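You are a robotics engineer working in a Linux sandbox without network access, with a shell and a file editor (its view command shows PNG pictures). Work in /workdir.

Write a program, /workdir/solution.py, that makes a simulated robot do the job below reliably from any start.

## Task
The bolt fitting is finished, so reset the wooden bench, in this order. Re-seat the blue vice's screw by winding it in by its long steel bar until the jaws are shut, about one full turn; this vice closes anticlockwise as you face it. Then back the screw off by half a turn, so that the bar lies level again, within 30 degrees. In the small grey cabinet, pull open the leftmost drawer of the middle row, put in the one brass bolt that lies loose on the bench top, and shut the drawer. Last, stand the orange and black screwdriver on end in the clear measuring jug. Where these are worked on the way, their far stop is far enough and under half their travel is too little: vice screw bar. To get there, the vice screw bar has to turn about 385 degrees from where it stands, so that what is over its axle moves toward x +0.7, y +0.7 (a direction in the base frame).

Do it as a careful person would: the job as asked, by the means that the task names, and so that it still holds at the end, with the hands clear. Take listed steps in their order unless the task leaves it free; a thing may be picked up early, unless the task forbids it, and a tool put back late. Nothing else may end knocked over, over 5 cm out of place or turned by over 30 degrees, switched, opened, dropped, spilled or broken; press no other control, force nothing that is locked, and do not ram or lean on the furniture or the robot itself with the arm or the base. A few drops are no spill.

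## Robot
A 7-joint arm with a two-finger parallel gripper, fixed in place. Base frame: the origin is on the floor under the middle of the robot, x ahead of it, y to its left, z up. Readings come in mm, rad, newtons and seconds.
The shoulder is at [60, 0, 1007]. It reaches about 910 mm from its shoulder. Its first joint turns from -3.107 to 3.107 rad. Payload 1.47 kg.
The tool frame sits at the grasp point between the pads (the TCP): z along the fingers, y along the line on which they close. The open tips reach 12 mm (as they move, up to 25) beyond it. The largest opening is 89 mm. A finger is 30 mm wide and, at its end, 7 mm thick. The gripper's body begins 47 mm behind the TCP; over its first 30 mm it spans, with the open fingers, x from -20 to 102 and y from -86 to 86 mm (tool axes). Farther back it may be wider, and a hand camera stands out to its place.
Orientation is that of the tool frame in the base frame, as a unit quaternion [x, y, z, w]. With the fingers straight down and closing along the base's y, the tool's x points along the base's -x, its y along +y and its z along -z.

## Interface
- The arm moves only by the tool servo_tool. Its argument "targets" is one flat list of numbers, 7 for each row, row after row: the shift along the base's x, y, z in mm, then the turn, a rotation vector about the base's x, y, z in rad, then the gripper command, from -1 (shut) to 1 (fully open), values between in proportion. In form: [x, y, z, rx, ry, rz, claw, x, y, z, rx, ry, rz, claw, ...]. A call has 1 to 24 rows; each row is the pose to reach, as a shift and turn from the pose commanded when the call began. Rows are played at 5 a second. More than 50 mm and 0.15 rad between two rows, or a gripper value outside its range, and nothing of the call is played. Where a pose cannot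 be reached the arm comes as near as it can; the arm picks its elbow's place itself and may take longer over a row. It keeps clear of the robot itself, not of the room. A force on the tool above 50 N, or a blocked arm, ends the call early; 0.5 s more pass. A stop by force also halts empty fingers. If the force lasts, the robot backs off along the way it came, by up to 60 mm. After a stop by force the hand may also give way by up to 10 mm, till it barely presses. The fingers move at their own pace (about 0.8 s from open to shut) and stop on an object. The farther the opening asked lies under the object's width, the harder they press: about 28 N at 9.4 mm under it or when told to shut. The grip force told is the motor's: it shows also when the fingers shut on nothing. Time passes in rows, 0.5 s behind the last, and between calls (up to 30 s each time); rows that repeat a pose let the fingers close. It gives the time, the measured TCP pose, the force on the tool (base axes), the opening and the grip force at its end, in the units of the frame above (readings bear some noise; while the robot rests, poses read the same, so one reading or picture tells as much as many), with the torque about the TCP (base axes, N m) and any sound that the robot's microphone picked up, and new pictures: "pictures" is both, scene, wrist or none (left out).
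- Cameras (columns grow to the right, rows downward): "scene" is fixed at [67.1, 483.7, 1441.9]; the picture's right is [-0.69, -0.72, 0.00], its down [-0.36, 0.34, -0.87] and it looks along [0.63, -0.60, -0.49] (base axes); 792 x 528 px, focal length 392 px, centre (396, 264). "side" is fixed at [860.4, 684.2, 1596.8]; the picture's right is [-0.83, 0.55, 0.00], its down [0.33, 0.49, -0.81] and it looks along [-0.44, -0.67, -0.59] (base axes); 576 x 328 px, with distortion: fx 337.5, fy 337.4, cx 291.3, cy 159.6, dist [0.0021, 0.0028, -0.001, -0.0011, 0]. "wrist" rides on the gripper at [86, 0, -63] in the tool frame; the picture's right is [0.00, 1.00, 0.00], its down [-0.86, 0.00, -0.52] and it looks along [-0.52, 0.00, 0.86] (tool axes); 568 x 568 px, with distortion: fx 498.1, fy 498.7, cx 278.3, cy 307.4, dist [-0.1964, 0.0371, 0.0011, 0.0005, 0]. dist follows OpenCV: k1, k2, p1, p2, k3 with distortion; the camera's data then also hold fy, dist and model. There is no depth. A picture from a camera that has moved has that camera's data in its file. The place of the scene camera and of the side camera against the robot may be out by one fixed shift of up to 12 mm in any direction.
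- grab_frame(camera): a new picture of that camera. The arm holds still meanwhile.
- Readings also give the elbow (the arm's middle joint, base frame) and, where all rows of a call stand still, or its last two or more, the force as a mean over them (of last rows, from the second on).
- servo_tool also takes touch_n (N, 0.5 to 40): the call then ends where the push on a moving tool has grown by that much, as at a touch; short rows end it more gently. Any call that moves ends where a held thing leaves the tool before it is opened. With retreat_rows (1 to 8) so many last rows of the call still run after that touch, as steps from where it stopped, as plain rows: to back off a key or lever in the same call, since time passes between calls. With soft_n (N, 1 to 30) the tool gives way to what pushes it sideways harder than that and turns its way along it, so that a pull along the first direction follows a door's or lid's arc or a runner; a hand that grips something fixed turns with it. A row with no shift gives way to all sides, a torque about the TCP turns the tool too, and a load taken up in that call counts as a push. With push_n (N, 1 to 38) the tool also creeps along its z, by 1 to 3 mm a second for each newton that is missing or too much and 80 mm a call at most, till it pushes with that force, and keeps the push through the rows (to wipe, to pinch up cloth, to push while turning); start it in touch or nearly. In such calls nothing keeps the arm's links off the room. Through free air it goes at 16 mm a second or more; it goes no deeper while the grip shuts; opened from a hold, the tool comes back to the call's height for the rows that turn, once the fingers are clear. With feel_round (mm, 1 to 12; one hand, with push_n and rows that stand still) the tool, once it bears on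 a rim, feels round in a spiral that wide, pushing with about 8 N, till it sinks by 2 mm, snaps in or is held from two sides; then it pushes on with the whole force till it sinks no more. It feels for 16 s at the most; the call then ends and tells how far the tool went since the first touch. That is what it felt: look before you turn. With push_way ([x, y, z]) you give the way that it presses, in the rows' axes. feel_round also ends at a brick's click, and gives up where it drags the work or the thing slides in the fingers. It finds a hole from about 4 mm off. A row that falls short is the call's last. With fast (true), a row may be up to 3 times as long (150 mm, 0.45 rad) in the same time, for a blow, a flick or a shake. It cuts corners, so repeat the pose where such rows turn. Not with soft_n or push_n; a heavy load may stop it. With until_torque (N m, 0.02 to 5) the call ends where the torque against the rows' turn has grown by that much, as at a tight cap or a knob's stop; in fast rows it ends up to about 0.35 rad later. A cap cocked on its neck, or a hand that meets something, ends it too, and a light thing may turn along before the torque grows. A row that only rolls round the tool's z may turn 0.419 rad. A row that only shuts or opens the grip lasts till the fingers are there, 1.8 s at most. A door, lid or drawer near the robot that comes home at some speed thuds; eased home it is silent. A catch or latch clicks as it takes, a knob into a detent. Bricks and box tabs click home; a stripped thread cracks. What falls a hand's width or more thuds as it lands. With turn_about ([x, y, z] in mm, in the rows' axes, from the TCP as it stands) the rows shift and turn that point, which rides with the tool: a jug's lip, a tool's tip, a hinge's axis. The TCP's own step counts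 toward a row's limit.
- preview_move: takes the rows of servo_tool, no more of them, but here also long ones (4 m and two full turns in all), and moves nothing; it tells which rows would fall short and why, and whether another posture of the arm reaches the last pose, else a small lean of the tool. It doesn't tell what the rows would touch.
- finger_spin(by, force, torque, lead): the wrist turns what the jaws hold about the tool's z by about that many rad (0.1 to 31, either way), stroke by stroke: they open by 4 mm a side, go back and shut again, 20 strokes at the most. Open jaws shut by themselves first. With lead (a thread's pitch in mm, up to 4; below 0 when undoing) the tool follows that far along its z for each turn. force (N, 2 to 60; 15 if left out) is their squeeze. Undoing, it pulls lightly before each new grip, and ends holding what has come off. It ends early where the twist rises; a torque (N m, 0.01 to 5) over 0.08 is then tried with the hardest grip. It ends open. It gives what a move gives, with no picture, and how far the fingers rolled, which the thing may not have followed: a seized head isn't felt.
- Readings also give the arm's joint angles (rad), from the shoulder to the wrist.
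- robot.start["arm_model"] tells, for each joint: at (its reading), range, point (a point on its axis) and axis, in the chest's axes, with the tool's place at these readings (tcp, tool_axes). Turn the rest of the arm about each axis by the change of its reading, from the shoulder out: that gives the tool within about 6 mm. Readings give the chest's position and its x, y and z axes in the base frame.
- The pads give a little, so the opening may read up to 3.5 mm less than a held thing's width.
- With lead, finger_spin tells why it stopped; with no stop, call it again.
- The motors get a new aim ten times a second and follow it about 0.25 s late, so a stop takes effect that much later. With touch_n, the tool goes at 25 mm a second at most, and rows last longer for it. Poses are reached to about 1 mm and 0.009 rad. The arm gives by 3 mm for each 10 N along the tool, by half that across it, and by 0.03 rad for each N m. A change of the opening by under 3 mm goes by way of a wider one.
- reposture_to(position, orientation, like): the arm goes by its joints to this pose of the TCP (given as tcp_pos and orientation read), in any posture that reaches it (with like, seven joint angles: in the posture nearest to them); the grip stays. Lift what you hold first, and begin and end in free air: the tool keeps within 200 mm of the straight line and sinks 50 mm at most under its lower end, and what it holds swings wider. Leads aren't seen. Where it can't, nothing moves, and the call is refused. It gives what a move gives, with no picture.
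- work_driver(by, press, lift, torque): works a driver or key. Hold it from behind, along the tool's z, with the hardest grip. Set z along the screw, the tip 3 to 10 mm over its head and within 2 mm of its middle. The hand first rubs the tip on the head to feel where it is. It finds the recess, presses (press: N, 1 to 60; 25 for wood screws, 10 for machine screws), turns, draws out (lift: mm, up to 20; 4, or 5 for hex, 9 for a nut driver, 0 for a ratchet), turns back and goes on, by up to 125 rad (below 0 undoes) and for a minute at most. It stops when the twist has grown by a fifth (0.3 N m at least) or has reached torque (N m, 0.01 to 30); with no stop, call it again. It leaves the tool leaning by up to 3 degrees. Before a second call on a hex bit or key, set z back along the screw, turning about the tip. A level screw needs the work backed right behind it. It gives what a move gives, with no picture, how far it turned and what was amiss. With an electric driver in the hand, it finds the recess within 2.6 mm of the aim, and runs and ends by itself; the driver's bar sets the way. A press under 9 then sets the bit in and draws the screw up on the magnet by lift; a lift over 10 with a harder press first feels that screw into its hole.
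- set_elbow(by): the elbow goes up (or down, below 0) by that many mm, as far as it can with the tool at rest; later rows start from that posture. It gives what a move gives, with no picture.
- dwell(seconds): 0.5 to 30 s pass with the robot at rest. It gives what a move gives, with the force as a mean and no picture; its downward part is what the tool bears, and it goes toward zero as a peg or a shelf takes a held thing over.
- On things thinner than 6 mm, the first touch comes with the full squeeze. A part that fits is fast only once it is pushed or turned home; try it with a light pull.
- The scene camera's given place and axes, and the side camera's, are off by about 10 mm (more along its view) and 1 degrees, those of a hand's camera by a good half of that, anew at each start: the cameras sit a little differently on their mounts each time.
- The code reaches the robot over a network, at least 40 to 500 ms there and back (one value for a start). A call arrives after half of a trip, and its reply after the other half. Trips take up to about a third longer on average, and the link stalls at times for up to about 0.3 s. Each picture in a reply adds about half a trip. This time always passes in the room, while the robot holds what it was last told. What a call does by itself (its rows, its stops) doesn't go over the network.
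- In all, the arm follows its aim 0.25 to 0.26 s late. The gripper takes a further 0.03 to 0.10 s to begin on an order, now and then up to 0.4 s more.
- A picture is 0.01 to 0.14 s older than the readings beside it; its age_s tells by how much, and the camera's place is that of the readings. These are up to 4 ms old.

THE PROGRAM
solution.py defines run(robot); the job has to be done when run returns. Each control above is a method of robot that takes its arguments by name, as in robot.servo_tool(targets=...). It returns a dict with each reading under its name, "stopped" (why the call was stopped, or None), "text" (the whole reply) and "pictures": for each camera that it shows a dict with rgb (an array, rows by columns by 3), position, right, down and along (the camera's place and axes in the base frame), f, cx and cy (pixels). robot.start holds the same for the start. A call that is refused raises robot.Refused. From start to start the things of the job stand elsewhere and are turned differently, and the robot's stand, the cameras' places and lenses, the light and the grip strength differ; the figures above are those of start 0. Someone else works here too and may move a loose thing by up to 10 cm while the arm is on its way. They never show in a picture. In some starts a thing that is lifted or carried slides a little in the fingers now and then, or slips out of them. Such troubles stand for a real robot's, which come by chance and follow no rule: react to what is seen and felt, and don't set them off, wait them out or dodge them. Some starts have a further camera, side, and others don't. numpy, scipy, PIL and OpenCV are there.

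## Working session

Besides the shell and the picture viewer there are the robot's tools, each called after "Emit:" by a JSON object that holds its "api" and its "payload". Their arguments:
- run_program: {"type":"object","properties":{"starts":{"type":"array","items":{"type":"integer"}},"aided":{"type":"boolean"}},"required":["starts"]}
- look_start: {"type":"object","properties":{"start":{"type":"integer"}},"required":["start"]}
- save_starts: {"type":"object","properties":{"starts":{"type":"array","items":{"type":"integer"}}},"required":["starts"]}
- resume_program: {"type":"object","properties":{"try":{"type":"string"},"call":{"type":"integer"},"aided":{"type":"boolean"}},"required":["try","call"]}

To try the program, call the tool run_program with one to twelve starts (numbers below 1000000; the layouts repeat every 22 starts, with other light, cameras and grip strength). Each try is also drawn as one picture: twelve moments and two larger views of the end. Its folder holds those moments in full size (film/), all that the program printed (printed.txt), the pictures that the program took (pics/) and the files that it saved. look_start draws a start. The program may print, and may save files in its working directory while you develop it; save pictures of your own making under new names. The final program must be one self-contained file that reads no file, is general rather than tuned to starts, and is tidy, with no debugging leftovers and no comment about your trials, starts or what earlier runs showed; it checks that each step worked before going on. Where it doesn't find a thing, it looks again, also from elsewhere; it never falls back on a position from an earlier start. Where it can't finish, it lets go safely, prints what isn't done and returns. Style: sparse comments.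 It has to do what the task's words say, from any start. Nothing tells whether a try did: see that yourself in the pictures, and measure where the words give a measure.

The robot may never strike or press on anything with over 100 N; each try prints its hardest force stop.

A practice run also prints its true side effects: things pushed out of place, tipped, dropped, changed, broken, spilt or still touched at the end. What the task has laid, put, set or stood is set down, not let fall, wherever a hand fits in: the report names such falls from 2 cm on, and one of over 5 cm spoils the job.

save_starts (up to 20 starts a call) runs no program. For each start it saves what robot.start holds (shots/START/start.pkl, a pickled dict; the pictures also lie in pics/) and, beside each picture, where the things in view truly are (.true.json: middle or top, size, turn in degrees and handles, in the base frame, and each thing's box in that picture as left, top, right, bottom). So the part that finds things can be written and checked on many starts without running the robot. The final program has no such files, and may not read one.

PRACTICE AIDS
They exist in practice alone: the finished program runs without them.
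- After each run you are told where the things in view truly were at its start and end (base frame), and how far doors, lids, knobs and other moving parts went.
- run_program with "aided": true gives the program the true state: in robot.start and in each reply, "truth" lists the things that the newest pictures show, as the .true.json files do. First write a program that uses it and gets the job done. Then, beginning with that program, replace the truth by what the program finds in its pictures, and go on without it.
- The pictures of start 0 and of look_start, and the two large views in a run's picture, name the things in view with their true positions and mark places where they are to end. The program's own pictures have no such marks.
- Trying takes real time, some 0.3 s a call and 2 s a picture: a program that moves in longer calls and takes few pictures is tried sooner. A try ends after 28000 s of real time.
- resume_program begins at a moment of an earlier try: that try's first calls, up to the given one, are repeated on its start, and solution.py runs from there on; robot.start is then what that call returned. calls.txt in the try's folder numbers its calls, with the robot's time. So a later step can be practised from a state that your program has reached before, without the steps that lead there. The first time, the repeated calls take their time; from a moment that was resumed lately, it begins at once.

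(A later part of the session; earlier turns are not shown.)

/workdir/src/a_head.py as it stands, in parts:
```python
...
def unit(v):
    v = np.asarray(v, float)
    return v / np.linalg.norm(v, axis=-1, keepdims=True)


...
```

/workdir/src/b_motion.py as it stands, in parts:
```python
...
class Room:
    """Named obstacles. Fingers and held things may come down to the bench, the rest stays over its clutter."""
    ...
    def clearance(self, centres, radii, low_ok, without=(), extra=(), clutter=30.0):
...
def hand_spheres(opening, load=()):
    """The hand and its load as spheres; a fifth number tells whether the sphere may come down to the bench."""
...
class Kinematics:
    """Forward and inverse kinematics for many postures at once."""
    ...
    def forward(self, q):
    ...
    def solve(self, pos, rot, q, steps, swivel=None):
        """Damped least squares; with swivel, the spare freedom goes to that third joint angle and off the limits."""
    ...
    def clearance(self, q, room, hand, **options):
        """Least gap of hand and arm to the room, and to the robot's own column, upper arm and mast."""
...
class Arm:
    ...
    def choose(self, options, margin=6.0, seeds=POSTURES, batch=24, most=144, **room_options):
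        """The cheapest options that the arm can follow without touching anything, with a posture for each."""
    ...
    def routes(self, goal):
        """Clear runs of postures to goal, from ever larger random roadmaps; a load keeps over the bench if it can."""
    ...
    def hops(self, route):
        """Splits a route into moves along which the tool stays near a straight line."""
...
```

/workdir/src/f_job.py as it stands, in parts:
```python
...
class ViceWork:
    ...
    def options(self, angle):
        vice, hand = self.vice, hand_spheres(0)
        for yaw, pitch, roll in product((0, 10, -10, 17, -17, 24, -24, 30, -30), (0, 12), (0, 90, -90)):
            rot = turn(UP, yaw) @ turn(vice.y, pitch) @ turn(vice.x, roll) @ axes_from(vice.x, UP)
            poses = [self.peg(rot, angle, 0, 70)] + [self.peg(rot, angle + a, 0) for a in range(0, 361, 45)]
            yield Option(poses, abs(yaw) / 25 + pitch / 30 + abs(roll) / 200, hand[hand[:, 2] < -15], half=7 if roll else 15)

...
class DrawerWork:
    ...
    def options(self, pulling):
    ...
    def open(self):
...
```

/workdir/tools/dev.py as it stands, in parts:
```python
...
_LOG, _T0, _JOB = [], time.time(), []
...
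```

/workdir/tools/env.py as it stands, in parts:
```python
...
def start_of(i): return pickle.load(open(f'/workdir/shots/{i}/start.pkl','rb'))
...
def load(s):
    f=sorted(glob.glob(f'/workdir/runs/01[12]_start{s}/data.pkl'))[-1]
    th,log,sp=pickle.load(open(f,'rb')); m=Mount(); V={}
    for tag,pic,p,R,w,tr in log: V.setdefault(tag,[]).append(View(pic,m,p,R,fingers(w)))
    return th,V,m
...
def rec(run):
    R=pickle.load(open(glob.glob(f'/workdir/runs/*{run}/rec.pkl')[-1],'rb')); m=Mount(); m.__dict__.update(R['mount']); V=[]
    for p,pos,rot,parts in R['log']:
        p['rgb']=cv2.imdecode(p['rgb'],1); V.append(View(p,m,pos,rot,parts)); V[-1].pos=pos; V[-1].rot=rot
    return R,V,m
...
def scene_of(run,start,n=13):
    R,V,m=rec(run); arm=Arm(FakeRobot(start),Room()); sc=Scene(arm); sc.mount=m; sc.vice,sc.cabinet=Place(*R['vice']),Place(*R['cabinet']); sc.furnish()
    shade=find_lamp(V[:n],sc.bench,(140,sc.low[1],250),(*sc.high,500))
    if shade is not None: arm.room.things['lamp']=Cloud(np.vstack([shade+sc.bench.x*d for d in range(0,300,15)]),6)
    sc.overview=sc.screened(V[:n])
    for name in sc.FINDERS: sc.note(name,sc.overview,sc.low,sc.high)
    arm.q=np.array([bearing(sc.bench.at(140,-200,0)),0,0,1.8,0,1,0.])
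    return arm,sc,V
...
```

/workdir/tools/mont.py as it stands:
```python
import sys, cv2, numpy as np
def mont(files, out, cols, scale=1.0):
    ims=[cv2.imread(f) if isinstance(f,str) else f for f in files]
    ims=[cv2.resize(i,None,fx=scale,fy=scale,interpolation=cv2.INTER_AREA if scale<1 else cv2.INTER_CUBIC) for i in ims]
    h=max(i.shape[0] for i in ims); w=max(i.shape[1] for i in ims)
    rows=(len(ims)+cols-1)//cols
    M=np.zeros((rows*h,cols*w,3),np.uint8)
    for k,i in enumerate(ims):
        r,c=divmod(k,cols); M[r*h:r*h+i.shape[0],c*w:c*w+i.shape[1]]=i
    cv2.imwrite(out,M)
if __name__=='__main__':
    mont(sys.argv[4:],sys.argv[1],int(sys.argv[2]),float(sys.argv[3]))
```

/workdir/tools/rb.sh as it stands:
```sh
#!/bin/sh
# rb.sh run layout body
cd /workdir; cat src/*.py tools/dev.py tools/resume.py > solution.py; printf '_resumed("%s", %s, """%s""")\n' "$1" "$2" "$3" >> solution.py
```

View /workdir/runs/020_start101/film.png

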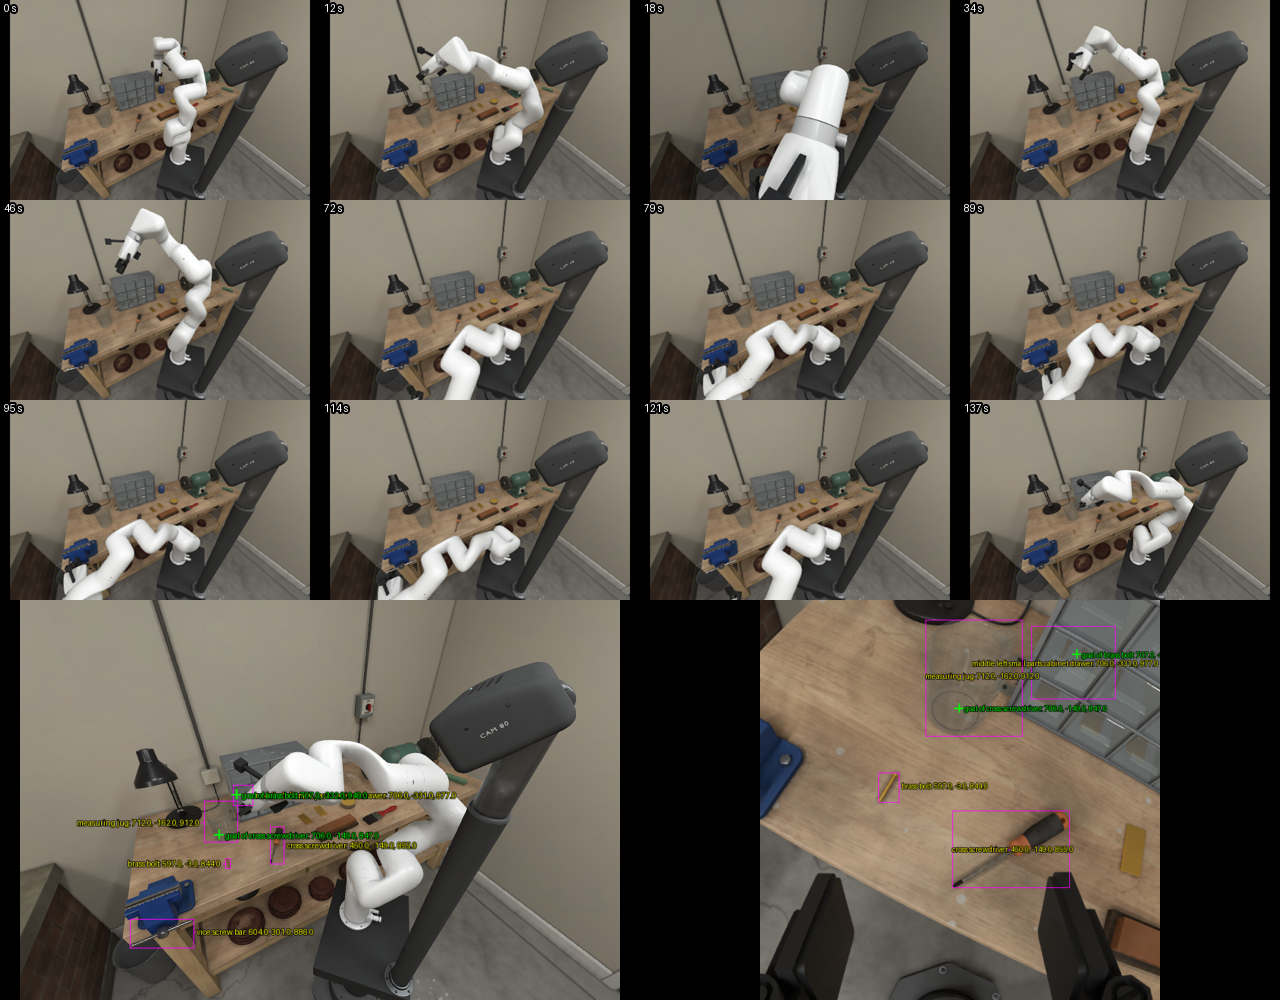

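```bash
cd /workdir && ls -la runs/020_start101 runs/020_start101/film; cat tools/resume.py; grep -n "reach\|find\|held" runs/020_start98/notes.txt | tail -14 | cut -c1-170
```

```text
runs/020_start101:
total 3272
drwxr-xr-x  4 agent agent    4096 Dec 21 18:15 .
drwxr-xr-x 47 agent agent    4096 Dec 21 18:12 ..
-rw-r--r--  1 agent agent    1251 Jan  1  1970 calls.txt
drwxr-xr-x  2 agent agent    4096 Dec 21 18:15 film
-rw-r--r--  1 agent agent 1284354 Jan  1  1970 film.png
-rw-r--r--  1 agent agent    2594 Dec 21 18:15 notes.txt
drwxr-xr-x  2 agent agent    4096 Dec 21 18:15 pics
-rw-r--r--  1 agent agent     281 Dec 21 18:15 printed.txt
-rw-r--r--  1 agent agent 1949272 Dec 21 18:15 rec.pkl
-rw-r--r--  1 agent agent   84841 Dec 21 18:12 solution.py

runs/020_start101/film:
total 2596
drwxr-xr-x 2 agent agent   4096 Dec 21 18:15 .
drwxr-xr-x 4 agent agent   4096 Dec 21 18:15 ..
-rw-r--r-- 1 agent agent 247051 Jan  1  1970 00_0s.png
-rw-r--r-- 1 agent agent 220611 Jan  1  1970 01_12s.png
-rw-r--r-- 1 agent agent 193401 Jan  1  1970 02_18s.png
-rw-r--r-- 1 agent agent 222009 Jan  1  1970 03_34s.png
-rw-r--r-- 1 agent agent 223454 Jan  1  1970 04_46s.png
-rw-r--r-- 1 agent agent 212913 Jan  1  1970 05_72s.png
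-rw-r--r-- 1 agent agent 213035 Jan  1  1970 06_79s.png
-rw-r--r-- 1 agent agent 212642 Jan  1  1970 07_89s.png
-rw-r--r-- 1 agent agent 212860 Jan  1  1970 08_95s.png
-rw-r--r-- 1 agent agent 214054 Jan  1  1970 09_114s.png
-rw-r--r-- 1 agent agent 213549 Jan  1  1970 10_121s.png
-rw-r--r-- 1 agent agent 241516 Jan  1  1970 11_137s.png

def _resumed(run_dir, layout, body):
    import glob
    def _init2(self, robot):
        base = pickle.load(open('/workdir/shots/%d/start.pkl' % layout, 'rb'))
        for k in ('arm_model',):
            if k not in robot.start: robot.start[k] = base[k]
        _i(self, robot)
    def work(self):
        R = pickle.load(open('/workdir/runs/%s/rec.pkl' % run_dir, 'rb')); sc = self.scene; sc.mount.__dict__.update(R['mount']); V = []
        for p, pos, rot, parts in R['log'][:13]:
            p['rgb'] = cv2.imdecode(p['rgb'], 1); V.append(View(p, sc.mount, pos, rot, parts))
        sc.vice, sc.cabinet = Place(*R['vice']), Place(*R['cabinet']); sc.furnish()
        shade = find_lamp(V, sc.bench, (140, sc.low[1], 250), (*sc.high, 500))
        if shade is not None: sc.room.things['lamp'] = Cloud(np.vstack([shade + sc.bench.x * d for d in range(0, 300, 15)]), 6)
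        sc.overview = sc.screened(V)
        for name in sc.FINDERS: sc.note(name, sc.overview, sc.low, sc.high)
        arm, scene = self.arm, sc
        vice, drawer = ViceWork(arm, scene), DrawerWork(arm, scene)
        bolt, driver = self.fetching = BoltWork(arm, scene, drawer), DriverWork(arm, scene)
        exec(body, globals(), locals())
    Job.__init__, Job.work = _init2, work
61:180/272 reach the open drawer cost 1.2 1.5 gap 28.9 [-0.4  0.2  0.1  1.5 -0.1  1.2 -2.7]
63:198/288 reach a place to look from cost 3.0 3.4 gap 100.0 [-0.4 -0.4  0.1  2.2 -0.2  0.6  0.2]
66:204/295 reach the drawer cost 0.0 1.7 gap 5.1 [ 0.2  0.2 -0.   2.6  1.1 -1.1 -0.3]
68:216/306 reach a place to look from cost 0.0 0.2 gap 100.0 [-0.  -0.4 -0.   2.3 -0.   0.4  0. ]
71:216/308 find jug [713.7 -63.  840.9] 315.5 [np.float64(1.45)]
72:221/312 reach a place to look from cost 0.7 1.6 gap 100.0 [ 0.1 -0.6  0.1  2.4  2.4 -1.1 -1.4]
74:221/313 find screwdriver [ 395.4 -204.5  840.9] -15.5 (np.float32(1.49), np.float64(0.71))
75:221/313 find jug None None [np.float64(0.0), np.float64(0.13), np.float64(0.09), np.flo
76:226/318 reach the screwdriver cost 0.7 2.0 gap 19.5 [ 0.4 -0.7 -0.8  2.4  2.6 -0.9  0.2]
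79:235/327 held 33.7 [-1.2  0.4  0.2]
95:241/350 reach the jug no clear way to the jug
108:241/368 reach the jug no clear way to the jug
109:250/371 reach where the screwdriver lay cost 0.0 0.9 gap 25.8 [ 0.5 -0.6 -0.8  2.5  2.5 -0.8  0.3]
110:263/390 reach a place to look from cost 0.0 0.9 gap 102.0 [ 0.4 -0.4  0.2  1.9  2.5 -1.2 -2.2]
```

```bash
cd /workdir && cat > solution.py <<'E'
def run(robot):
    s = robot.start
    print({k: s[k] for k in ("clock", "tcp_pos", "orientation", "joint angles", "elbow", "stopped")}); print(s.get("text", "")[:500])
E
sed -n 94,96p runs/020_start98/notes.txt;  sed -n 79,82p runs/020_start98/notes.txt; grep -n "reposture" runs/020_start98/calls.txt | tail -8; sed -n 96,112p runs/020_start98/calls.txt | tr '\n' ';'
```

```text
241/350 refused
241/350 reach the jug no clear way to the jug
241/357 refused
235/327 held 33.7 [-1.2  0.4  0.2]
237/336 refused
237/337 refused
237/337 refused
93:93 204.7 s reposture_to
96:96 216.2 s reposture_to
98:98 219.9 s reposture_to
99:99 221.8 s reposture_to
102:102 226.9 s reposture_to
110:110 241.2 s reposture_to
111:111 250.8 s reposture_to
117:117 263.5 s reposture_to
96 216.2 s reposture_to;97 216.4 s grab_frame;98 219.9 s reposture_to;99 221.8 s reposture_to;100 222.0 s grab_frame;101 223.7 s servo_tool;102 226.9 s reposture_to;103 227.8 s servo_tool;104 227.9 s grab_frame;105 229.0 s servo_tool;106 233.7 s servo_tool;107 235.2 s servo_tool;108 236.1 s servo_tool;109 237.4 s servo_tool;110 241.2 s reposture_to;111 250.8 s reposture_to;112 253.6 s servo_tool;
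```

Emit:
{"api": "resume_program", "payload": {"try": "020_start101", "call": 51}}

```text
start 101: the program ran to its end; ended at 119 s after 0 calls; force stops 0; side effects: none; picture: runs/021_start101/film.png
truly, at the start (base frame, mm): vice screw bar middle [602.0, 303.0, 886.0], turned to 385.0 degrees (shut 0.0, open 200.0); middle left small parts cabinet drawer middle [706.0, -331.0, 977.0], slid to 0.0 (shut 0.0, open 125.0); brass bolt middle [597.0, -3.0, 844.0], turned -45.0 degrees; middle left small parts cabinet drawer inside top [707.0, -332.0, 949.0], turned -135.0 degrees; cross screwdriver middle [450.0, -149.0, 855.0], turned 103.0 degrees; measuring jug middle [725.0, -74.0, 912.0], turned -45.0 degrees; top right small parts cabinet drawer middle [500.0, -536.0, 1074.0], slid to 0.0 (shut 0.0, open 125.0); top third small parts cabinet drawer middle [569.0, -468.0, 1074.0], slid to 0.0 (shut 0.0, open 125.0); top second small parts cabinet drawer middle [638.0, -399.0, 1074.0], slid to 0.0 (shut 0.0, open 125.0); orange oilstone middle [218.0, -331.0, 859.0], turned -41.0 degrees; middle right small parts cabinet drawer middle [500.0, -536.0, 977.0], slid to 0.0 (shut 0.0, open 125.0); middle third small parts cabinet drawer middle [569.0, -468.0, 977.0], slid to 0.0 (shut 0.0, open 125.0); blank brass plaque middle [387.0, -359.0, 841.0], turned -37.0 degrees; brass bolt middle [506.0, -525.0, 953.0], turned -47.0 degrees; brass bolt middle [486.0, -545.0, 953.0], turned -47.0 degrees; brass bolt middle [554.0, -476.0, 953.0], turned -47.0 degrees
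truly, at the end (base frame, mm): vice screw bar middle [604.0, 301.0, 886.0], turned to 182.0 degrees (shut 0.0, open 200.0); middle left small parts cabinet drawer middle [706.0, -331.0, 977.0], slid to 0.0 (shut 0.0, open 125.0); brass bolt middle [597.0, -3.0, 844.0], turned -45.0 degrees; middle left small parts cabinet drawer inside top [707.0, -332.0, 949.0], turned -135.0 degrees; cross screwdriver middle [450.0, -149.0, 855.0], turned 103.0 degrees; measuring jug middle [725.0, -74.0, 912.0], turned -45.0 degrees; vice jaw middle [657.0, 248.0, 910.0], slid to 3.0 (shut 0.0, open 80.0)
truly, parts that move: vice screw bar turns from 0 (shut) to 200 (open) degrees: 385 at the start, -0 to 385 on the way, 182 at the end; middle left small parts cabinet drawer slides from 0 (shut) to 125 (open) mm: 0 at the start, 0 to 0 on the way, 0 at the end; top right small parts cabinet drawer slides from 0 (shut) to 125 (open) mm: 0 at the start, 0 to 0 on the way, 0 at the end; top third small parts cabinet drawer slides from 0 (shut) to 125 (open) mm: 0 at the start, 0 to 0 on the way, 0 at the end; top second small parts cabinet drawer slides from 0 (shut) to 125 (open) mm: 0 at the start, 0 to 0 on the way, 0 at the end; middle right small parts cabinet drawer slides from 0 (shut) to 125 (open) mm: 0 at the start, 0 to 0 on the way, 0 at the end; middle third small parts cabinet drawer slides from 0 (shut) to 125 (open) mm: 0 at the start, 0 to 0 on the way, 0 at the end; calico polishing mop turns from 0 (shut) to 360 (open) degrees: 0 at the start, 0 to 0 on the way, 0 at the end
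{'clock': 118.9, 'tcp_pos': [434.0, 428.6, 1204.3], 'orientation': [0.839, 0.057, 0.501, 0.204], 'joint angles': [1.223, 0.161, 0.031, 1.553, -1.152, 1.513, 1.248], 'elbow': [91.5, 94.3, 1286.7], 'stopped': None}
clock: 118.9
tcp_pos: [434.0, 428.6, 1204.3]
orientation: [0.839, 0.057, 0.501, 0.204]
ft_force: [0.8, -0.7, -1.2]
torque: [-0.01, -0.03, 0.0]
width: 72.2
gripper_force: 0.1
joint angles: [1.223, 0.161, 0.031, 1.553, -1.152, 1.513, 1.248]
elbow: [91.5, 94.3, 1286.7]
chest position: [0.1, -0.1, 1007.0]
chest axes: [[1.0, 0.0, 0.0], [0.0, 1.0, 0.0], [0.0, 0.0, 1.0]]
```

```bash
cd /workdir && cat > /tmp/t22.py <<'E'
exec(open('/workdir/tools/env.py').read())
arm,sc,V=scene_of('020_start101',13,14)
D=DrawerWork(arm,sc); arm.width=arm.opening=72
R,V,m=rec('020_start101')
for v in V[-3:]: print(v.pos)
# posture at the last bar reading
from numpy import array
q0=arm.kin.solve(V[-2].pos[None],V[-2].rot[None],array([[1.3,.8,0,1.5,-1.4,1.8,1.5]]),40)[0][0]; print(q0)
arm.q=q0
o=arm.choose(list(D.options(True)),2,without=('drawer',))[0]; print('goal',o.q,o.poses[0][0])
for n,route in enumerate(islice(arm.routes(o.q),2)):
    print('route',route); st=np.array(list(arm.hops(route))); print(st); print(arm.kin.forward(st)[0]); print(arm.kin.clearance(st,arm.room,arm.hand))
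E
python /tmp/t22.py
```

```text
[441.4 425.2 934.7]
[442.7 424.6 934.6]
[ 389.1   25.9 1224.9]
[ 1.3   0.68 -0.    1.77 -1.48  1.69  1.79]
goal [-0.07  0.38 -0.01  2.27  0.88 -0.96 -0.38] [ 607.88 -231.3   997.35]
route [[ 1.3   0.68 -0.    1.77 -1.48  1.69  1.79]
 [ 0.74 -0.26 -0.1   2.04 -0.24  0.09  0.21]
 [-0.07  0.38 -0.01  2.27  0.88 -0.96 -0.38]]
[[ 0.9   0.01 -0.07  1.96 -0.59  0.54  0.66]
 [ 0.74 -0.26 -0.1   2.04 -0.24  0.09  0.21]
 [ 0.15  0.21 -0.03  2.21  0.57 -0.67 -0.22]
 [-0.07  0.38 -0.01  2.27  0.88 -0.96 -0.38]]
[[ 498.3   426.82 1092.51]
 [ 522.82  357.97 1306.19]
 [ 697.72  -38.04 1089.8 ]
 [ 607.88 -231.3   997.35]]
[90.   90.   80.41 30.12]
route [[ 1.3   0.68 -0.    1.77 -1.48  1.69  1.79]
 [ 0.57  0.38 -0.19  1.79  0.18 -1.06  0.48]
 [-0.07  0.38 -0.01  2.27  0.88 -0.96 -0.38]]
[[ 1.    0.56 -0.08  1.78 -0.8   0.56  1.25]
 [ 0.7   0.43 -0.16  1.78 -0.12 -0.57  0.71]
 [ 0.57  0.38 -0.19  1.79  0.18 -1.06  0.48]
 [-0.07  0.38 -0.01  2.27  0.88 -0.96 -0.38]]
[[ 491.    486.53  842.8 ]
 [ 671.97  418.99 1164.49]
 [ 684.65  230.43 1315.82]
 [ 607.88 -231.3   997.35]]
[90.   89.18 90.   30.12]
```

Emit:
{"api": "resume_program", "payload": {"try": "020_start101", "call": 53}}

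```text
start 101: the program ran to its end; ended at 124 s after 0 calls; force stops 0; side effects: none; picture: runs/022_start101/film.png
truly, at the start (base frame, mm): vice screw bar middle [602.0, 303.0, 886.0], turned to 385.0 degrees (shut 0.0, open 200.0); middle left small parts cabinet drawer middle [706.0, -331.0, 977.0], slid to 0.0 (shut 0.0, open 125.0); brass bolt middle [597.0, -3.0, 844.0], turned -45.0 degrees; middle left small parts cabinet drawer inside top [707.0, -332.0, 949.0], turned -135.0 degrees; cross screwdriver middle [450.0, -149.0, 855.0], turned 103.0 degrees; measuring jug middle [725.0, -74.0, 912.0], turned -45.0 degrees; top right small parts cabinet drawer middle [500.0, -536.0, 1074.0], slid to 0.0 (shut 0.0, open 125.0); top third small parts cabinet drawer middle [569.0, -468.0, 1074.0], slid to 0.0 (shut 0.0, open 125.0); top second small parts cabinet drawer middle [638.0, -399.0, 1074.0], slid to 0.0 (shut 0.0, open 125.0); orange oilstone middle [218.0, -331.0, 859.0], turned -41.0 degrees; middle right small parts cabinet drawer middle [500.0, -536.0, 977.0], slid to 0.0 (shut 0.0, open 125.0); middle third small parts cabinet drawer middle [569.0, -468.0, 977.0], slid to 0.0 (shut 0.0, open 125.0); blank brass plaque middle [387.0, -359.0, 841.0], turned -37.0 degrees; brass bolt middle [506.0, -525.0, 953.0], turned -47.0 degrees; brass bolt middle [486.0, -545.0, 953.0], turned -47.0 degrees; brass bolt middle [554.0, -476.0, 953.0], turned -47.0 degrees
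truly, at the end (base frame, mm): vice screw bar middle [604.0, 301.0, 886.0], turned to 182.0 degrees (shut 0.0, open 200.0); middle left small parts cabinet drawer middle [706.0, -331.0, 977.0], slid to 0.0 (shut 0.0, open 125.0); brass bolt middle [597.0, -3.0, 844.0], turned -45.0 degrees; cross screwdriver middle [450.0, -149.0, 855.0], turned 103.0 degrees; measuring jug middle [725.0, -74.0, 912.0], turned -45.0 degrees; top left small parts cabinet drawer middle [706.0, -331.0, 1074.0], slid to 0.0 (shut 0.0, open 125.0); desk lamp middle [918.0, -126.0, 1068.0], turned -135.0 degrees; vice jaw middle [657.0, 248.0, 910.0], slid to 3.0 (shut 0.0, open 80.0); desk lamp switch middle [936.0, -210.0, 862.0], slid to -0.0 (shut 0.0, open 2.0); top second small parts cabinet drawer middle [638.0, -399.0, 1074.0], slid to 0.0 (shut 0.0, open 125.0); bottom left small parts cabinet drawer middle [706.0, -331.0, 880.0], slid to 0.0 (shut 0.0, open 125.0); middle second small parts cabinet drawer middle [638.0, -399.0, 977.0], slid to 0.0 (shut 0.0, open 125.0); lamp flex middle [909.0, -342.0, 870.0]; left finishing bench drawer middle [651.0, -109.0, 701.0], slid to 0.0 (shut 0.0, open 425.0); bottom second small parts cabinet drawer middle [638.0, -399.0, 880.0], slid to 0.0 (shut 0.0, open 125.0)
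truly, parts that move: vice screw bar turns from 0 (shut) to 200 (open) degrees: 385 at the start, 182 to 385 on the way, 182 at the end; middle left small parts cabinet drawer slides from 0 (shut) to 125 (open) mm: 0 at the start, 0 to 0 on the way, 0 at the end; top right small parts cabinet drawer slides from 0 (shut) to 125 (open) mm: 0 at the start, 0 to 0 on the way, 0 at the end; top third small parts cabinet drawer slides from 0 (shut) to 125 (open) mm: 0 at the start, 0 to 0 on the way, 0 at the end; top second small parts cabinet drawer slides from 0 (shut) to 125 (open) mm: 0 at the start, 0 to 0 on the way, 0 at the end; middle right small parts cabinet drawer slides from 0 (shut) to 125 (open) mm: 0 at the start, 0 to 0 on the way, 0 at the end; middle third small parts cabinet drawer slides from 0 (shut) to 125 (open) mm: 0 at the start, 0 to 0 on the way, 0 at the end; vice jaw slides from 0 (shut) to 80 (open) mm: 3 at the start, 3 to 3 on the way, 3 at the end
{'clock': 123.9, 'tcp_pos': [735.3, -39.4, 1115.8], 'orientation': [0.722, -0.098, 0.683, 0.05], 'joint angles': [1.0, 1.251, -1.744, 2.047, -0.443, -0.869, 1.684], 'elbow': [251.5, 205.3, 1106.7], 'stopped': None}
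clock: 123.9
tcp_pos: [735.3, -39.4, 1115.8]
orientation: [0.722, -0.098, 0.683, 0.05]
ft_force: [0.8, -0.5, -0.8]
torque: [-0.01, 0.0, -0.01]
width: 72.2
gripper_force: 0.1
joint angles: [1.0, 1.251, -1.744, 2.047, -0.443, -0.869, 1.684]
elbow: [251.5, 205.3, 1106.7]
chest position: [0.1, -0.1, 1007.0]
chest axes: [[1.0, 0.0, 0.0], [0.0, 1.0, 0.0], [0.0, 0.0, 1.0]]
```

```bash
cd /workdir && cat >> tools/dev.py <<'E'
class _Spy:
    def __init__(self, robot): self.r = robot; self.log = []
    def __getattr__(self, k): return getattr(self.r, k)
    def reposture_to(self, **k):
        q0 = _JOB[0].arm.q; F = lambda q: ' '.join('%.2f' % v for v in q)
        try: out = self.r.reposture_to(**k)
        except self.r.Refused as e:
            with open('hops.txt', 'a') as o: o.write('REF %s | %s | %s\n' % (F(q0), F(k['like']), e))
            raise
        d = np.abs(np.array(out['joint angles']) - k['like']).max()
        with open('hops.txt', 'a') as o: o.write('%s %s | %s | %s | %.2f %.1fs\n' % ('OFF' if d > 0.15 else 'ok ', F(q0), F(k['like']), F(out['joint angles']), d, out['clock'] - _JOB[0].arm.reply['clock']))
        return out
_run2 = run
def run(robot): _run2(_Spy(robot))
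E
sh tools/rb.sh 020_start98 10 "
arm.opening = 0.0; arm.held = arm.width
P = scene.loose['screwdriver']; driver.grip, driver.taken_from = (P.local(arm.pos - UP*55), P.axes.T @ arm.rot), P
arm.room.things.pop('screwdriver'); arm.carry(P.at(DRIVER_SPINE[:, :3]) + UP*55, DRIVER_SPINE[:, 3])
driver.face_jug(scene.loose['jug'])
"
```

```text
(no output)
```

Emit:
{"api": "resume_program", "payload": {"try": "020_start98", "call": 109}}

```text
start 98: the program ran to its end; ended at 266 s after 36 calls; force stops 0; side effects: none; picture: runs/023_start98/film.png
truly, at the start (base frame, mm): vice screw bar middle [602.0, 303.0, 886.0], turned to 385.0 degrees (shut 0.0, open 200.0); middle left small parts cabinet drawer middle [706.0, -331.0, 977.0], slid to 0.0 (shut 0.0, open 125.0); brass bolt middle [597.0, -3.0, 844.0], turned -45.0 degrees; middle left small parts cabinet drawer inside top [707.0, -332.0, 949.0], turned -135.0 degrees; cross screwdriver middle [394.0, -204.0, 855.0], turned -15.0 degrees; measuring jug middle [725.0, -74.0, 912.0], turned -45.0 degrees
truly, at the end (base frame, mm): vice screw bar middle [604.0, 301.0, 886.0], turned to 181.7 degrees (shut 0.0, open 200.0); middle left small parts cabinet drawer middle [706.0, -331.0, 977.0], slid to -0.0 (shut 0.0, open 125.0); brass bolt middle [686.0, -306.0, 953.0], turned -42.0 degrees; middle left small parts cabinet drawer inside top [707.0, -332.0, 949.0], turned -135.0 degrees; cross screwdriver middle [379.0, -198.0, 855.0], turned -17.0 degrees; measuring jug middle [725.0, -74.0, 912.0], turned -45.0 degrees
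truly, parts that move: vice screw bar turns from 0 (shut) to 200 (open) degrees: 385 at the start, -0 to 385 on the way, 181.7 at the end; middle left small parts cabinet drawer slides from 0 (shut) to 125 (open) mm: 0 at the start, 0 to 119.7 on the way, -0 at the end; top right small parts cabinet drawer slides from 0 (shut) to 125 (open) mm: 0 at the start, 0 to 0 on the way, 0 at the end; top third small parts cabinet drawer slides from 0 (shut) to 125 (open) mm: 0 at the start, 0 to 0 on the way, 0 at the end; top second small parts cabinet drawer slides from 0 (shut) to 125 (open) mm: 0 at the start, 0 to 0 on the way, 0 at the end; top left small parts cabinet drawer slides from 0 (shut) to 125 (open) mm: 0 at the start, 0 to 0 on the way, 0 at the end; vice jaw slides from 0 (shut) to 80 (open) mm: 6.4 at the start, -0 to 6.4 on the way, 3 at the end; middle second small parts cabinet drawer slides from 0 (shut) to 125 (open) mm: 0 at the start, 0 to 0 on the way, 0 at the end
Stopped: no clear way to the jug. Not done: winding the vice shut; backing its screw off; opening the drawer; putting the bolt in; shutting the drawer; standing the screwdriver in the jug.
```

```bash
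cd /workdir && cut -c1-330 runs/023_start98/hops.txt | awk 'NR<=8 || NR>28'; cut -d'|' -f3 runs/023_start98/hops.txt | sed 's/[0-9.-]\+/N/g' | sort | uniq -c; python - <<'E'
import pickle
s=pickle.load(open('/workdir/shots/10/start.pkl','rb')); print(s['arm_model']['range'])
E
```

```text
REF 0.47 -0.56 -0.85 2.49 2.57 -0.75 0.28 | -0.25 -0.35 -0.15 2.37 1.48 -0.10 0.23 | it found no way there; nothing moved
REF 0.47 -0.56 -0.85 2.49 2.57 -0.75 0.28 | -0.34 -0.16 -0.19 2.46 1.58 0.24 0.17 | it found no way there; nothing moved
REF 0.47 -0.56 -0.85 2.49 2.57 -0.75 0.28 | -0.27 -0.35 -0.10 2.29 1.46 0.08 0.23 | it found no way there; nothing moved
REF 0.47 -0.56 -0.85 2.49 2.57 -0.75 0.28 | 0.28 -0.39 -0.50 2.22 1.40 -0.01 0.36 | it found no way there; nothing moved
REF 0.47 -0.56 -0.85 2.49 2.57 -0.75 0.28 | 0.28 -0.39 -0.50 2.22 1.40 -0.01 0.36 | it found no way there; nothing moved
REF 0.47 -0.56 -0.85 2.49 2.57 -0.75 0.28 | 0.43 -0.41 -0.57 2.26 1.52 0.00 0.38 | it found no way there; nothing moved
REF 0.47 -0.56 -0.85 2.49 2.57 -0.75 0.28 | 0.22 -0.40 -0.48 2.22 1.43 0.01 0.16 | it found no way there; nothing moved
REF 0.47 -0.56 -0.85 2.49 2.57 -0.75 0.28 | 0.22 -0.40 -0.48 2.22 1.43 0.01 0.16 | it found no way there; nothing moved
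ok  0.56 -0.32 -0.60 2.32 1.66 -0.27 0.10 | 0.44 -0.66 -0.80 2.56 2.50 -0.80 0.35 | 0.44 -0.65 -0.80 2.55 2.51 -0.80 0.35 | 0.01 8.1s
ok  0.41 -0.71 -0.74 2.52 2.53 -0.90 0.34 | 0.40 -0.41 0.16 1.87 2.45 -1.24 -2.24 | 0.45 -0.41 0.13 1.87 2.43 -1.25 -2.22 | 0.05 4.2s
      3  N N N N N N N 
     27  it found no way there; nothing moved
[[-3.05433, 3.05433], [-2.02458, 2.05949], [-3.05433, 3.05433], [-0.05236, 3.15905], [-3.05433, 3.05433], [-1.65806, 3.10669], [-3.05433, 3.05433]]
```

```bash
cd /workdir && cat > /tmp/t23.py <<'E'
exec(open('/workdir/tools/env.py').read())
kin=Kinematics(start_of(10)); seen=set()
for l in open(sys.argv[1]):
    parts=l[4:].split('|'); a,b=(np.array(p.split(),float) for p in parts[:2])
    if l in seen or (len(sys.argv)>2 and l.startswith('ok')): continue
    seen.add(l)
    path=np.linspace(a,b,30); tcp,rot,p,ax=kin.forward(path)
    d=unit(tcp[-1]-tcp[0]); t=np.clip((tcp-tcp[0])@d,0,np.linalg.norm(tcp[-1]-tcp[0])); bulge=np.linalg.norm(tcp-tcp[0]-t[:,None]*d,axis=1).max()
    print(l[:3],a,b,'len %d bulge %d sink %d self %d'%(np.linalg.norm(tcp[-1]-tcp[0]),bulge,min(tcp[0,2],tcp[-1,2])-tcp[:,2].min(),kin.clearance(path,Room(),hand_spheres(30)).min()),'tilt %d'%np.degrees(np.arccos(np.clip((rot[:,:,2]@rot[0,:,2]).min(),-1,1))),tcp[-1].round(),parts[-1].strip()[:12])
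E
python /tmp/t23.py runs/023_start98/hops.txt
```

```text
REF [ 0.47 -0.56 -0.85  2.49  2.57 -0.75  0.28] [-0.25 -0.35 -0.15  2.37  1.48 -0.1   0.23] len 294 bulge 54 sink 0 self 63 tilt 44 [ 491. -292. 1119.] it found no 
REF [ 0.47 -0.56 -0.85  2.49  2.57 -0.75  0.28] [-0.34 -0.16 -0.19  2.46  1.58  0.24  0.17] len 206 bulge 62 sink 0 self 85 tilt 32 [ 489. -266.  960.] it found no 
REF [ 0.47 -0.56 -0.85  2.49  2.57 -0.75  0.28] [-0.27 -0.35 -0.1   2.29  1.46  0.08  0.23] len 340 bulge 72 sink 0 self 61 tilt 48 [ 537. -247. 1161.] it found no 
REF [ 0.47 -0.56 -0.85  2.49  2.57 -0.75  0.28] [ 0.28 -0.39 -0.5   2.22  1.4  -0.01  0.36] len 379 bulge 77 sink 0 self 94 tilt 53 [ 568. -212. 1194.] it found no 
REF [ 0.47 -0.56 -0.85  2.49  2.57 -0.75  0.28] [ 0.43 -0.41 -0.57  2.26  1.52  0.    0.38] len 361 bulge 74 sink 0 self 94 tilt 51 [ 578. -165. 1161.] it found no 
REF [ 0.47 -0.56 -0.85  2.49  2.57 -0.75  0.28] [ 0.22 -0.4  -0.48  2.22  1.43  0.01  0.16] len 378 bulge 74 sink 0 self 94 tilt 53 [ 558. -227. 1198.] it found no 
REF [ 0.47 -0.56 -0.85  2.49  2.57 -0.75  0.28] [ 0.2  -0.41 -0.48  2.22  1.46  0.04  0.18] len 377 bulge 73 sink 0 self 94 tilt 54 [ 555. -230. 1201.] it found no 
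REF [ 0.47 -0.56 -0.85  2.49  2.57 -0.75  0.28] [ 0.15 -0.37 -0.47  2.19  1.49  0.06 -0.06] len 381 bulge 71 sink 0 self 94 tilt 54 [ 556. -247. 1200.] it found no 
ok  [ 0.47 -0.56 -0.85  2.49  2.57 -0.75  0.28] [ 0.59 -0.33 -0.63  2.32  1.65 -0.28  0.1 ] len 293 bulge 55 sink 0 self 94 tilt 39 [ 557. -164. 1076.] 0.03 11.0s
REF [ 0.56 -0.32 -0.6   2.32  1.66 -0.27  0.1 ] [-0.04 -0.19 -0.16  1.94  0.54  0.73 -0.34] len 163 bulge 37 sink 0 self 102 tilt 28 [ 621.  -61. 1187.] it found no 
REF [ 0.56 -0.32 -0.6   2.32  1.66 -0.27  0.1 ] [-0.05 -0.19 -0.15  1.94  0.55  0.73 -0.34] len 164 bulge 37 sink 0 self 102 tilt 28 [ 621.  -60. 1188.] it found no 
REF [ 0.56 -0.32 -0.6   2.32  1.66 -0.27  0.1 ] [ 0.05 -0.29 -0.28  2.1   0.98  0.41 -0.31] len 158 bulge 16 sink 0 self 95 tilt 22 [ 614. -116. 1216.] it found no 
REF [ 0.56 -0.32 -0.6   2.32  1.66 -0.27  0.1 ] [ 0.06 -0.23 -0.15  2.    0.42  0.66  0.03] len 189 bulge 48 sink 0 self 102 tilt 27 [ 617.  -17. 1183.] it found no 
REF [ 0.56 -0.32 -0.6   2.32  1.66 -0.27  0.1 ] [ 0.16 -0.09 -0.42  1.94  0.67  0.21  0.11] len 184 bulge 6 sink 0 self 121 tilt 11 [ 664. -183. 1224.] it found no 
REF [ 0.56 -0.32 -0.6   2.32  1.66 -0.27  0.1 ] [ 0.75 -0.31 -0.74  2.01  0.25  0.64  0.19] len 204 bulge 49 sink 0 self 130 tilt 33 [ 616.    5. 1179.] it found no 
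REF [ 0.56 -0.32 -0.6   2.32  1.66 -0.27  0.1 ] [ 0.62 -0.22 -0.62  2.15  0.86  0.21  0.1 ] len 178 bulge 23 sink 0 self 130 tilt 24 [ 648.  -29. 1153.] it found no 
REF [ 0.56 -0.32 -0.6   2.32  1.66 -0.27  0.1 ] [ 0.65 -0.25 -0.76  1.96  0.41  0.68 -0.2 ] len 170 bulge 37 sink 0 self 130 tilt 31 [ 624.  -44. 1179.] it found no 
REF [ 0.56 -0.32 -0.6   2.32  1.66 -0.27  0.1 ] [ 0.44 -0.37 -0.67  2.15  0.95  0.24 -0.02] len 141 bulge 11 sink 0 self 129 tilt 19 [ 603. -168. 1209.] it found no 
REF [ 0.56 -0.32 -0.6   2.32  1.66 -0.27  0.1 ] [-0.42 -0.28  0.34  2.01  0.59  0.58  0.22] len 227 bulge 55 sink 0 self 66 tilt 22 [ 622.    8. 1214.] it found no 
REF [ 0.56 -0.32 -0.6   2.32  1.66 -0.27  0.1 ] [ 0.01 -0.24 -0.16  2.31  0.95  0.09  0.1 ] len 67 bulge 18 sink 0 self 98 tilt 9 [ 603. -128. 1111.] it found no 
ok  [ 0.56 -0.32 -0.6   2.32  1.66 -0.27  0.1 ] [ 0.44 -0.66 -0.8   2.56  2.5  -0.8   0.35] len 311 bulge 57 sink 0 self 77 tilt 39 [ 287. -170.  920.] 0.01 8.1s
ok  [ 0.41 -0.71 -0.74  2.52  2.53 -0.9   0.34] [ 0.4  -0.41  0.16  1.87  2.45 -1.24 -2.24] len 355 bulge 60 sink 0 self 71 tilt 29 [ 390.   24. 1223.] 0.05 4.2s
```

```bash
cd /workdir && cat src/a_head.py src/b_motion.py > solution.py && cat >> solution.py <<'E'
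import pickle
def run(robot):
    if 'arm_model' not in robot.start: robot.start['arm_model'] = pickle.load(open('/workdir/shots/10/start.pkl', 'rb'))['arm_model']
    kin = Kinematics(robot.start); st = dict(q=np.array(robot.start['joint angles']), t=robot.start['clock']); F = lambda q: ' '.join('%.2f' % v for v in q)
    def go(q, like=True):
        q = np.array(q, float); p, r = (v[0] for v in kin.forward(q[None])[:2])
        try: out = robot.reposture_to(position=list(map(float, p)), orientation=list(map(float, Rotation.from_matrix(r).as_quat())), **(dict(like=list(map(float, q))) if like else {}))
        except robot.Refused as e:
            print('REF', F(q), str(e)[:60]); return False
        st['q'] = np.array(out['joint angles']); print('ok ', F(q), '|', F(st['q']) if np.abs(st['q'] - q).max() > .06 else '', '%.1fs' % (out['clock'] - st['t']), out['stopped'] or ''); st['t'] = out['clock']; return True
    A = np.array([0.59, -0.33, -0.63, 2.32, 1.65, -0.28, 0.1]); go(A); A[3] = 2.1; go(A)
    for q6 in (-0.15, -0.05, 0.05, 0.15, 0.3, 0.6):
        B = A.copy(); B[5] = q6; go(B)
    go(A)
    for q5 in (1.2, 0.6, 0.0):
        B = A.copy(); B[4] = q5; go(B); B[5] = 0.4; go(B); B[5] = -0.28; go(B)
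    go([0, -0.3, 0, 2.1, 0, 0.4, 0]); go([0, -0.3, 0, 2.1, 0, -0.28, 0]);  go([0, -0.3, 0, 2.1, 0, 0.4, 0])
E
```

```text
(no output)
```

Emit:
{"api": "resume_program", "payload": {"try": "020_start98", "call": 109}}

```text
start 98: the program ran to its end; ended at 265 s after 21 calls; force stops 0; side effects: screwdriver is still touched; picture: runs/024_start98/film.png
truly, at the start (base frame, mm): vice screw bar middle [602.0, 303.0, 886.0], turned to 385.0 degrees (shut 0.0, open 200.0); middle left small parts cabinet drawer middle [706.0, -331.0, 977.0], slid to 0.0 (shut 0.0, open 125.0); brass bolt middle [597.0, -3.0, 844.0], turned -45.0 degrees; middle left small parts cabinet drawer inside top [707.0, -332.0, 949.0], turned -135.0 degrees; cross screwdriver middle [394.0, -204.0, 855.0], turned -15.0 degrees; measuring jug middle [725.0, -74.0, 912.0], turned -45.0 degrees
truly, at the end (base frame, mm): vice screw bar middle [604.0, 301.0, 886.0], turned to 181.7 degrees (shut 0.0, open 200.0); middle left small parts cabinet drawer middle [706.0, -331.0, 977.0], slid to -0.0 (shut 0.0, open 125.0); middle left small parts cabinet drawer inside top [707.0, -332.0, 949.0], turned -135.0 degrees; cross screwdriver middle [615.0, 0.0, 1138.0], turned 179.0 degrees; measuring jug middle [725.0, -74.0, 912.0], turned -45.0 degrees; top left small parts cabinet drawer middle [706.0, -331.0, 1074.0], slid to 0.0 (shut 0.0, open 125.0); vice jaw middle [657.0, 248.0, 910.0], slid to 3.0 (shut 0.0, open 80.0); top second small parts cabinet drawer middle [638.0, -399.0, 1074.0], slid to 0.0 (shut 0.0, open 125.0)
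truly, parts that move: vice screw bar turns from 0 (shut) to 200 (open) degrees: 385 at the start, 181.7 to 385 on the way, 181.7 at the end; middle left small parts cabinet drawer slides from 0 (shut) to 125 (open) mm: 0 at the start, 0 to 0 on the way, -0 at the end; bottom third small parts cabinet drawer slides from 0 (shut) to 125 (open) mm: 0 at the start, 0 to 0 on the way, 0 at the end; middle third small parts cabinet drawer slides from 0 (shut) to 125 (open) mm: 0 at the start, 0 to 0 on the way, 0 at the end; middle finishing bench drawer slides from 0 (shut) to 425 (open) mm: 0 at the start, 0 to 0 on the way, 0 at the end; bottom second small parts cabinet drawer slides from 0 (shut) to 125 (open) mm: 0 at the start, 0 to 0 on the way, 0 at the end; middle second small parts cabinet drawer slides from 0 (shut) to 125 (open) mm: 0 at the start, 0 to 0 on the way, 0 at the end; bottom right small parts cabinet drawer slides from 0 (shut) to 125 (open) mm: 0 at the start, 0 to 0 on the way, 0 at the end
ok  0.59 -0.33 -0.63 2.32 1.65 -0.28 0.10 |  2.0s 
ok  0.59 -0.33 -0.63 2.10 1.65 -0.28 0.10 |  1.1s 
ok  0.59 -0.33 -0.63 2.10 1.65 -0.15 0.10 |  1.1s 
ok  0.59 -0.33 -0.63 2.10 1.65 -0.05 0.10 |  1.0s 
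ok  0.59 -0.33 -0.63 2.10 1.65 0.05 0.10 |  1.0s 
ok  0.59 -0.33 -0.63 2.10 1.65 0.15 0.10 |  1.0s 
ok  0.59 -0.33 -0.63 2.10 1.65 0.30 0.10 |  1.0s 
ok  0.59 -0.33 -0.63 2.10 1.65 0.60 0.10 |  1.2s 
ok  0.59 -0.33 -0.63 2.10 1.65 -0.28 0.10 |  1.9s 
ok  0.59 -0.33 -0.63 2.10 1.20 -0.28 0.10 |  1.4s 
ok  0.59 -0.33 -0.63 2.10 1.20 0.40 0.10 |  1.6s 
ok  0.59 -0.33 -0.63 2.10 1.20 -0.28 0.10 |  1.7s 
ok  0.59 -0.33 -0.63 2.10 0.60 -0.28 0.10 |  1.5s 
ok  0.59 -0.33 -0.63 2.10 0.60 0.40 0.10 |  1.7s 
ok  0.59 -0.33 -0.63 2.10 0.60 -0.28 0.10 | 0.60 -0.33 -0.63 2.09 0.66 -0.29 0.04 1.6s 
ok  0.59 -0.33 -0.63 2.10 0.00 -0.28 0.10 | 0.61 -0.33 -0.63 2.10 0.07 -0.28 0.02 1.5s 
ok  0.59 -0.33 -0.63 2.10 0.00 0.40 0.10 |  1.7s 
ok  0.59 -0.33 -0.63 2.10 0.00 -0.28 0.10 |  1.6s 
ok  0.00 -0.30 0.00 2.10 0.00 0.40 0.00 |  1.8s 
ok  0.00 -0.30 0.00 2.10 0.00 -0.28 0.00 |  1.7s 
ok  0.00 -0.30 0.00 2.10 0.00 0.40 0.00 |  1.6s
```

```bash
cd /workdir && python - <<'E'
s=open('solution.py').read()
i=s.index("    A = np.array([0.59")
s=s[:i]+'''    A = np.array([0.56, -0.32, -0.60, 2.32, 1.66, -0.27, 0.10])
    for B in ([0.01, -0.24, -0.16, 2.31, 0.95, 0.09, 0.1], [-0.04, -0.19, -0.16, 1.94, 0.54, 0.73, -0.34], [0.44, -0.37, -0.67, 2.15, 0.95, 0.24, -0.02]):
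        B = np.array(B); print('--'); go(A)
        if not go(B):
            go(B, False); go(A)
            for k in (0.75, 0.5, 0.25):
                if go(A + (B - A) * k): break
            go(B)
'''
open('solution.py','w').write(s)
E
```

```text
(no output)
```

Emit:
{"api": "resume_program", "payload": {"try": "020_start98", "call": 109}}

```text
start 98: the program ran to its end; ended at 246 s after 11 calls; force stops 0; side effects: screwdriver is still touched; picture: runs/025_start98/film.png
truly, at the start (base frame, mm): vice screw bar middle [602.0, 303.0, 886.0], turned to 385.0 degrees (shut 0.0, open 200.0); middle left small parts cabinet drawer middle [706.0, -331.0, 977.0], slid to 0.0 (shut 0.0, open 125.0); brass bolt middle [597.0, -3.0, 844.0], turned -45.0 degrees; middle left small parts cabinet drawer inside top [707.0, -332.0, 949.0], turned -135.0 degrees; cross screwdriver middle [394.0, -204.0, 855.0], turned -15.0 degrees; measuring jug middle [725.0, -74.0, 912.0], turned -45.0 degrees
truly, at the end (base frame, mm): vice screw bar middle [604.0, 301.0, 886.0], turned to 181.7 degrees (shut 0.0, open 200.0); middle left small parts cabinet drawer middle [706.0, -331.0, 977.0], slid to -0.0 (shut 0.0, open 125.0); middle left small parts cabinet drawer inside top [707.0, -332.0, 949.0], turned -135.0 degrees; cross screwdriver middle [628.0, -104.0, 1174.0], turned 83.0 degrees; measuring jug middle [725.0, -74.0, 912.0], turned -45.0 degrees; top left small parts cabinet drawer middle [706.0, -331.0, 1074.0], slid to 0.0 (shut 0.0, open 125.0); top second small parts cabinet drawer middle [638.0, -399.0, 1074.0], slid to 0.0 (shut 0.0, open 125.0); middle second small parts cabinet drawer middle [638.0, -399.0, 977.0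], slid to 0.0 (shut 0.0, open 125.0); top third small parts cabinet drawer middle [569.0, -468.0, 1074.0], slid to 0.0 (shut 0.0, open 125.0); middle third small parts cabinet drawer middle [569.0, -468.0, 977.0], slid to 0.0 (shut 0.0, open 125.0); bottom left small parts cabinet drawer middle [706.0, -331.0, 880.0], slid to 0.0 (shut 0.0, open 125.0); bottom second small parts cabinet drawer middle [638.0, -399.0, 880.0], slid to 0.0 (shut 0.0, open 125.0); blank brass plaque middle [707.0, -332.0, 853.0], turned -45.0 degrees; top right small parts cabinet drawer middle [500.0, -536.0, 1074.0], slid to 0.0 (shut 0.0, open 125.0); blank brass plaque middle [639.0, -400.0, 853.0], turned -45.0 degrees; desk lamp middle [918.0, -126.0, 1068.0], turned -135.0 degrees
truly, parts that move: vice screw bar turns from 0 (shut) to 200 (open) degrees: 385 at the start, 181.7 to 385 on the way, 181.7 at the end; middle left small parts cabinet drawer slides from 0 (shut) to 125 (open) mm: 0 at the start, 0 to 0 on the way, -0 at the end; bottom third small parts cabinet drawer slides from 0 (shut) to 125 (open) mm: 0 at the start, 0 to 0 on the way, 0 at the end; middle third small parts cabinet drawer slides from 0 (shut) to 125 (open) mm: 0 at the start, 0 to 0 on the way, 0 at the end; middle finishing bench drawer slides from 0 (shut) to 425 (open) mm: 0 at the start, 0 to 0 on the way, 0 at the end; bottom second small parts cabinet drawer slides from 0 (shut) to 125 (open) mm: 0 at the start, 0 to 0 on the way, 0 at the end; middle second small parts cabinet drawer slides from 0 (shut) to 125 (open) mm: 0 at the start, 0 to 0 on the way, 0 at the end; bottom right small parts cabinet drawer slides from 0 (shut) to 125 (open) mm: 0 at the start, 0 to 0 on the way, 0 at the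 end
--
ok  0.56 -0.32 -0.60 2.32 1.66 -0.27 0.10 |  2.0s 
REF 0.01 -0.24 -0.16 2.31 0.95 0.09 0.10 it found no way there; nothing moved
REF 0.01 -0.24 -0.16 2.31 0.95 0.09 0.10 it found no way there; nothing moved
ok  0.56 -0.32 -0.60 2.32 1.66 -0.27 0.10 |  1.2s 
REF 0.15 -0.26 -0.27 2.31 1.13 0.00 0.10 it found no way there; nothing moved
ok  0.29 -0.28 -0.38 2.31 1.30 -0.09 0.10 |  2.3s 
ok  0.01 -0.24 -0.16 2.31 0.95 0.09 0.10 |  2.0s 
--
REF 0.56 -0.32 -0.60 2.32 1.66 -0.27 0.10 it found no way there; nothing moved
ok  -0.04 -0.19 -0.16 1.94 0.54 0.73 -0.34 |  1.9s 
--
REF 0.56 -0.32 -0.60 2.32 1.66 -0.27 0.10 it found no way there; nothing moved
ok  0.44 -0.37 -0.67 2.15 0.95 0.24 -0.02 |  1.8s
```

```bash
cd /workdir && python - <<'E'
s=open('solution.py').read()
i=s.index("    A = np.array([0.56")
s=s[:i]+'''    A = np.array([0.56, -0.32, -0.60, 2.32, 1.66, -0.27, 0.10]); go(A)
    for d in (0.15, 0.3, 0.9):
        off = np.r_[d, np.zeros(6)]; print('--', d)
        go(A + off)
        for B in ([0.01, -0.24, -0.16, 2.31, 0.95, 0.09, 0.1], [-0.04, -0.19, -0.16, 1.94, 0.54, 0.73, -0.34]):
            if go(np.array(B) + off): go(A + off)
'''
open('solution.py','w').write(s)
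E
```

```text
(no output)
```

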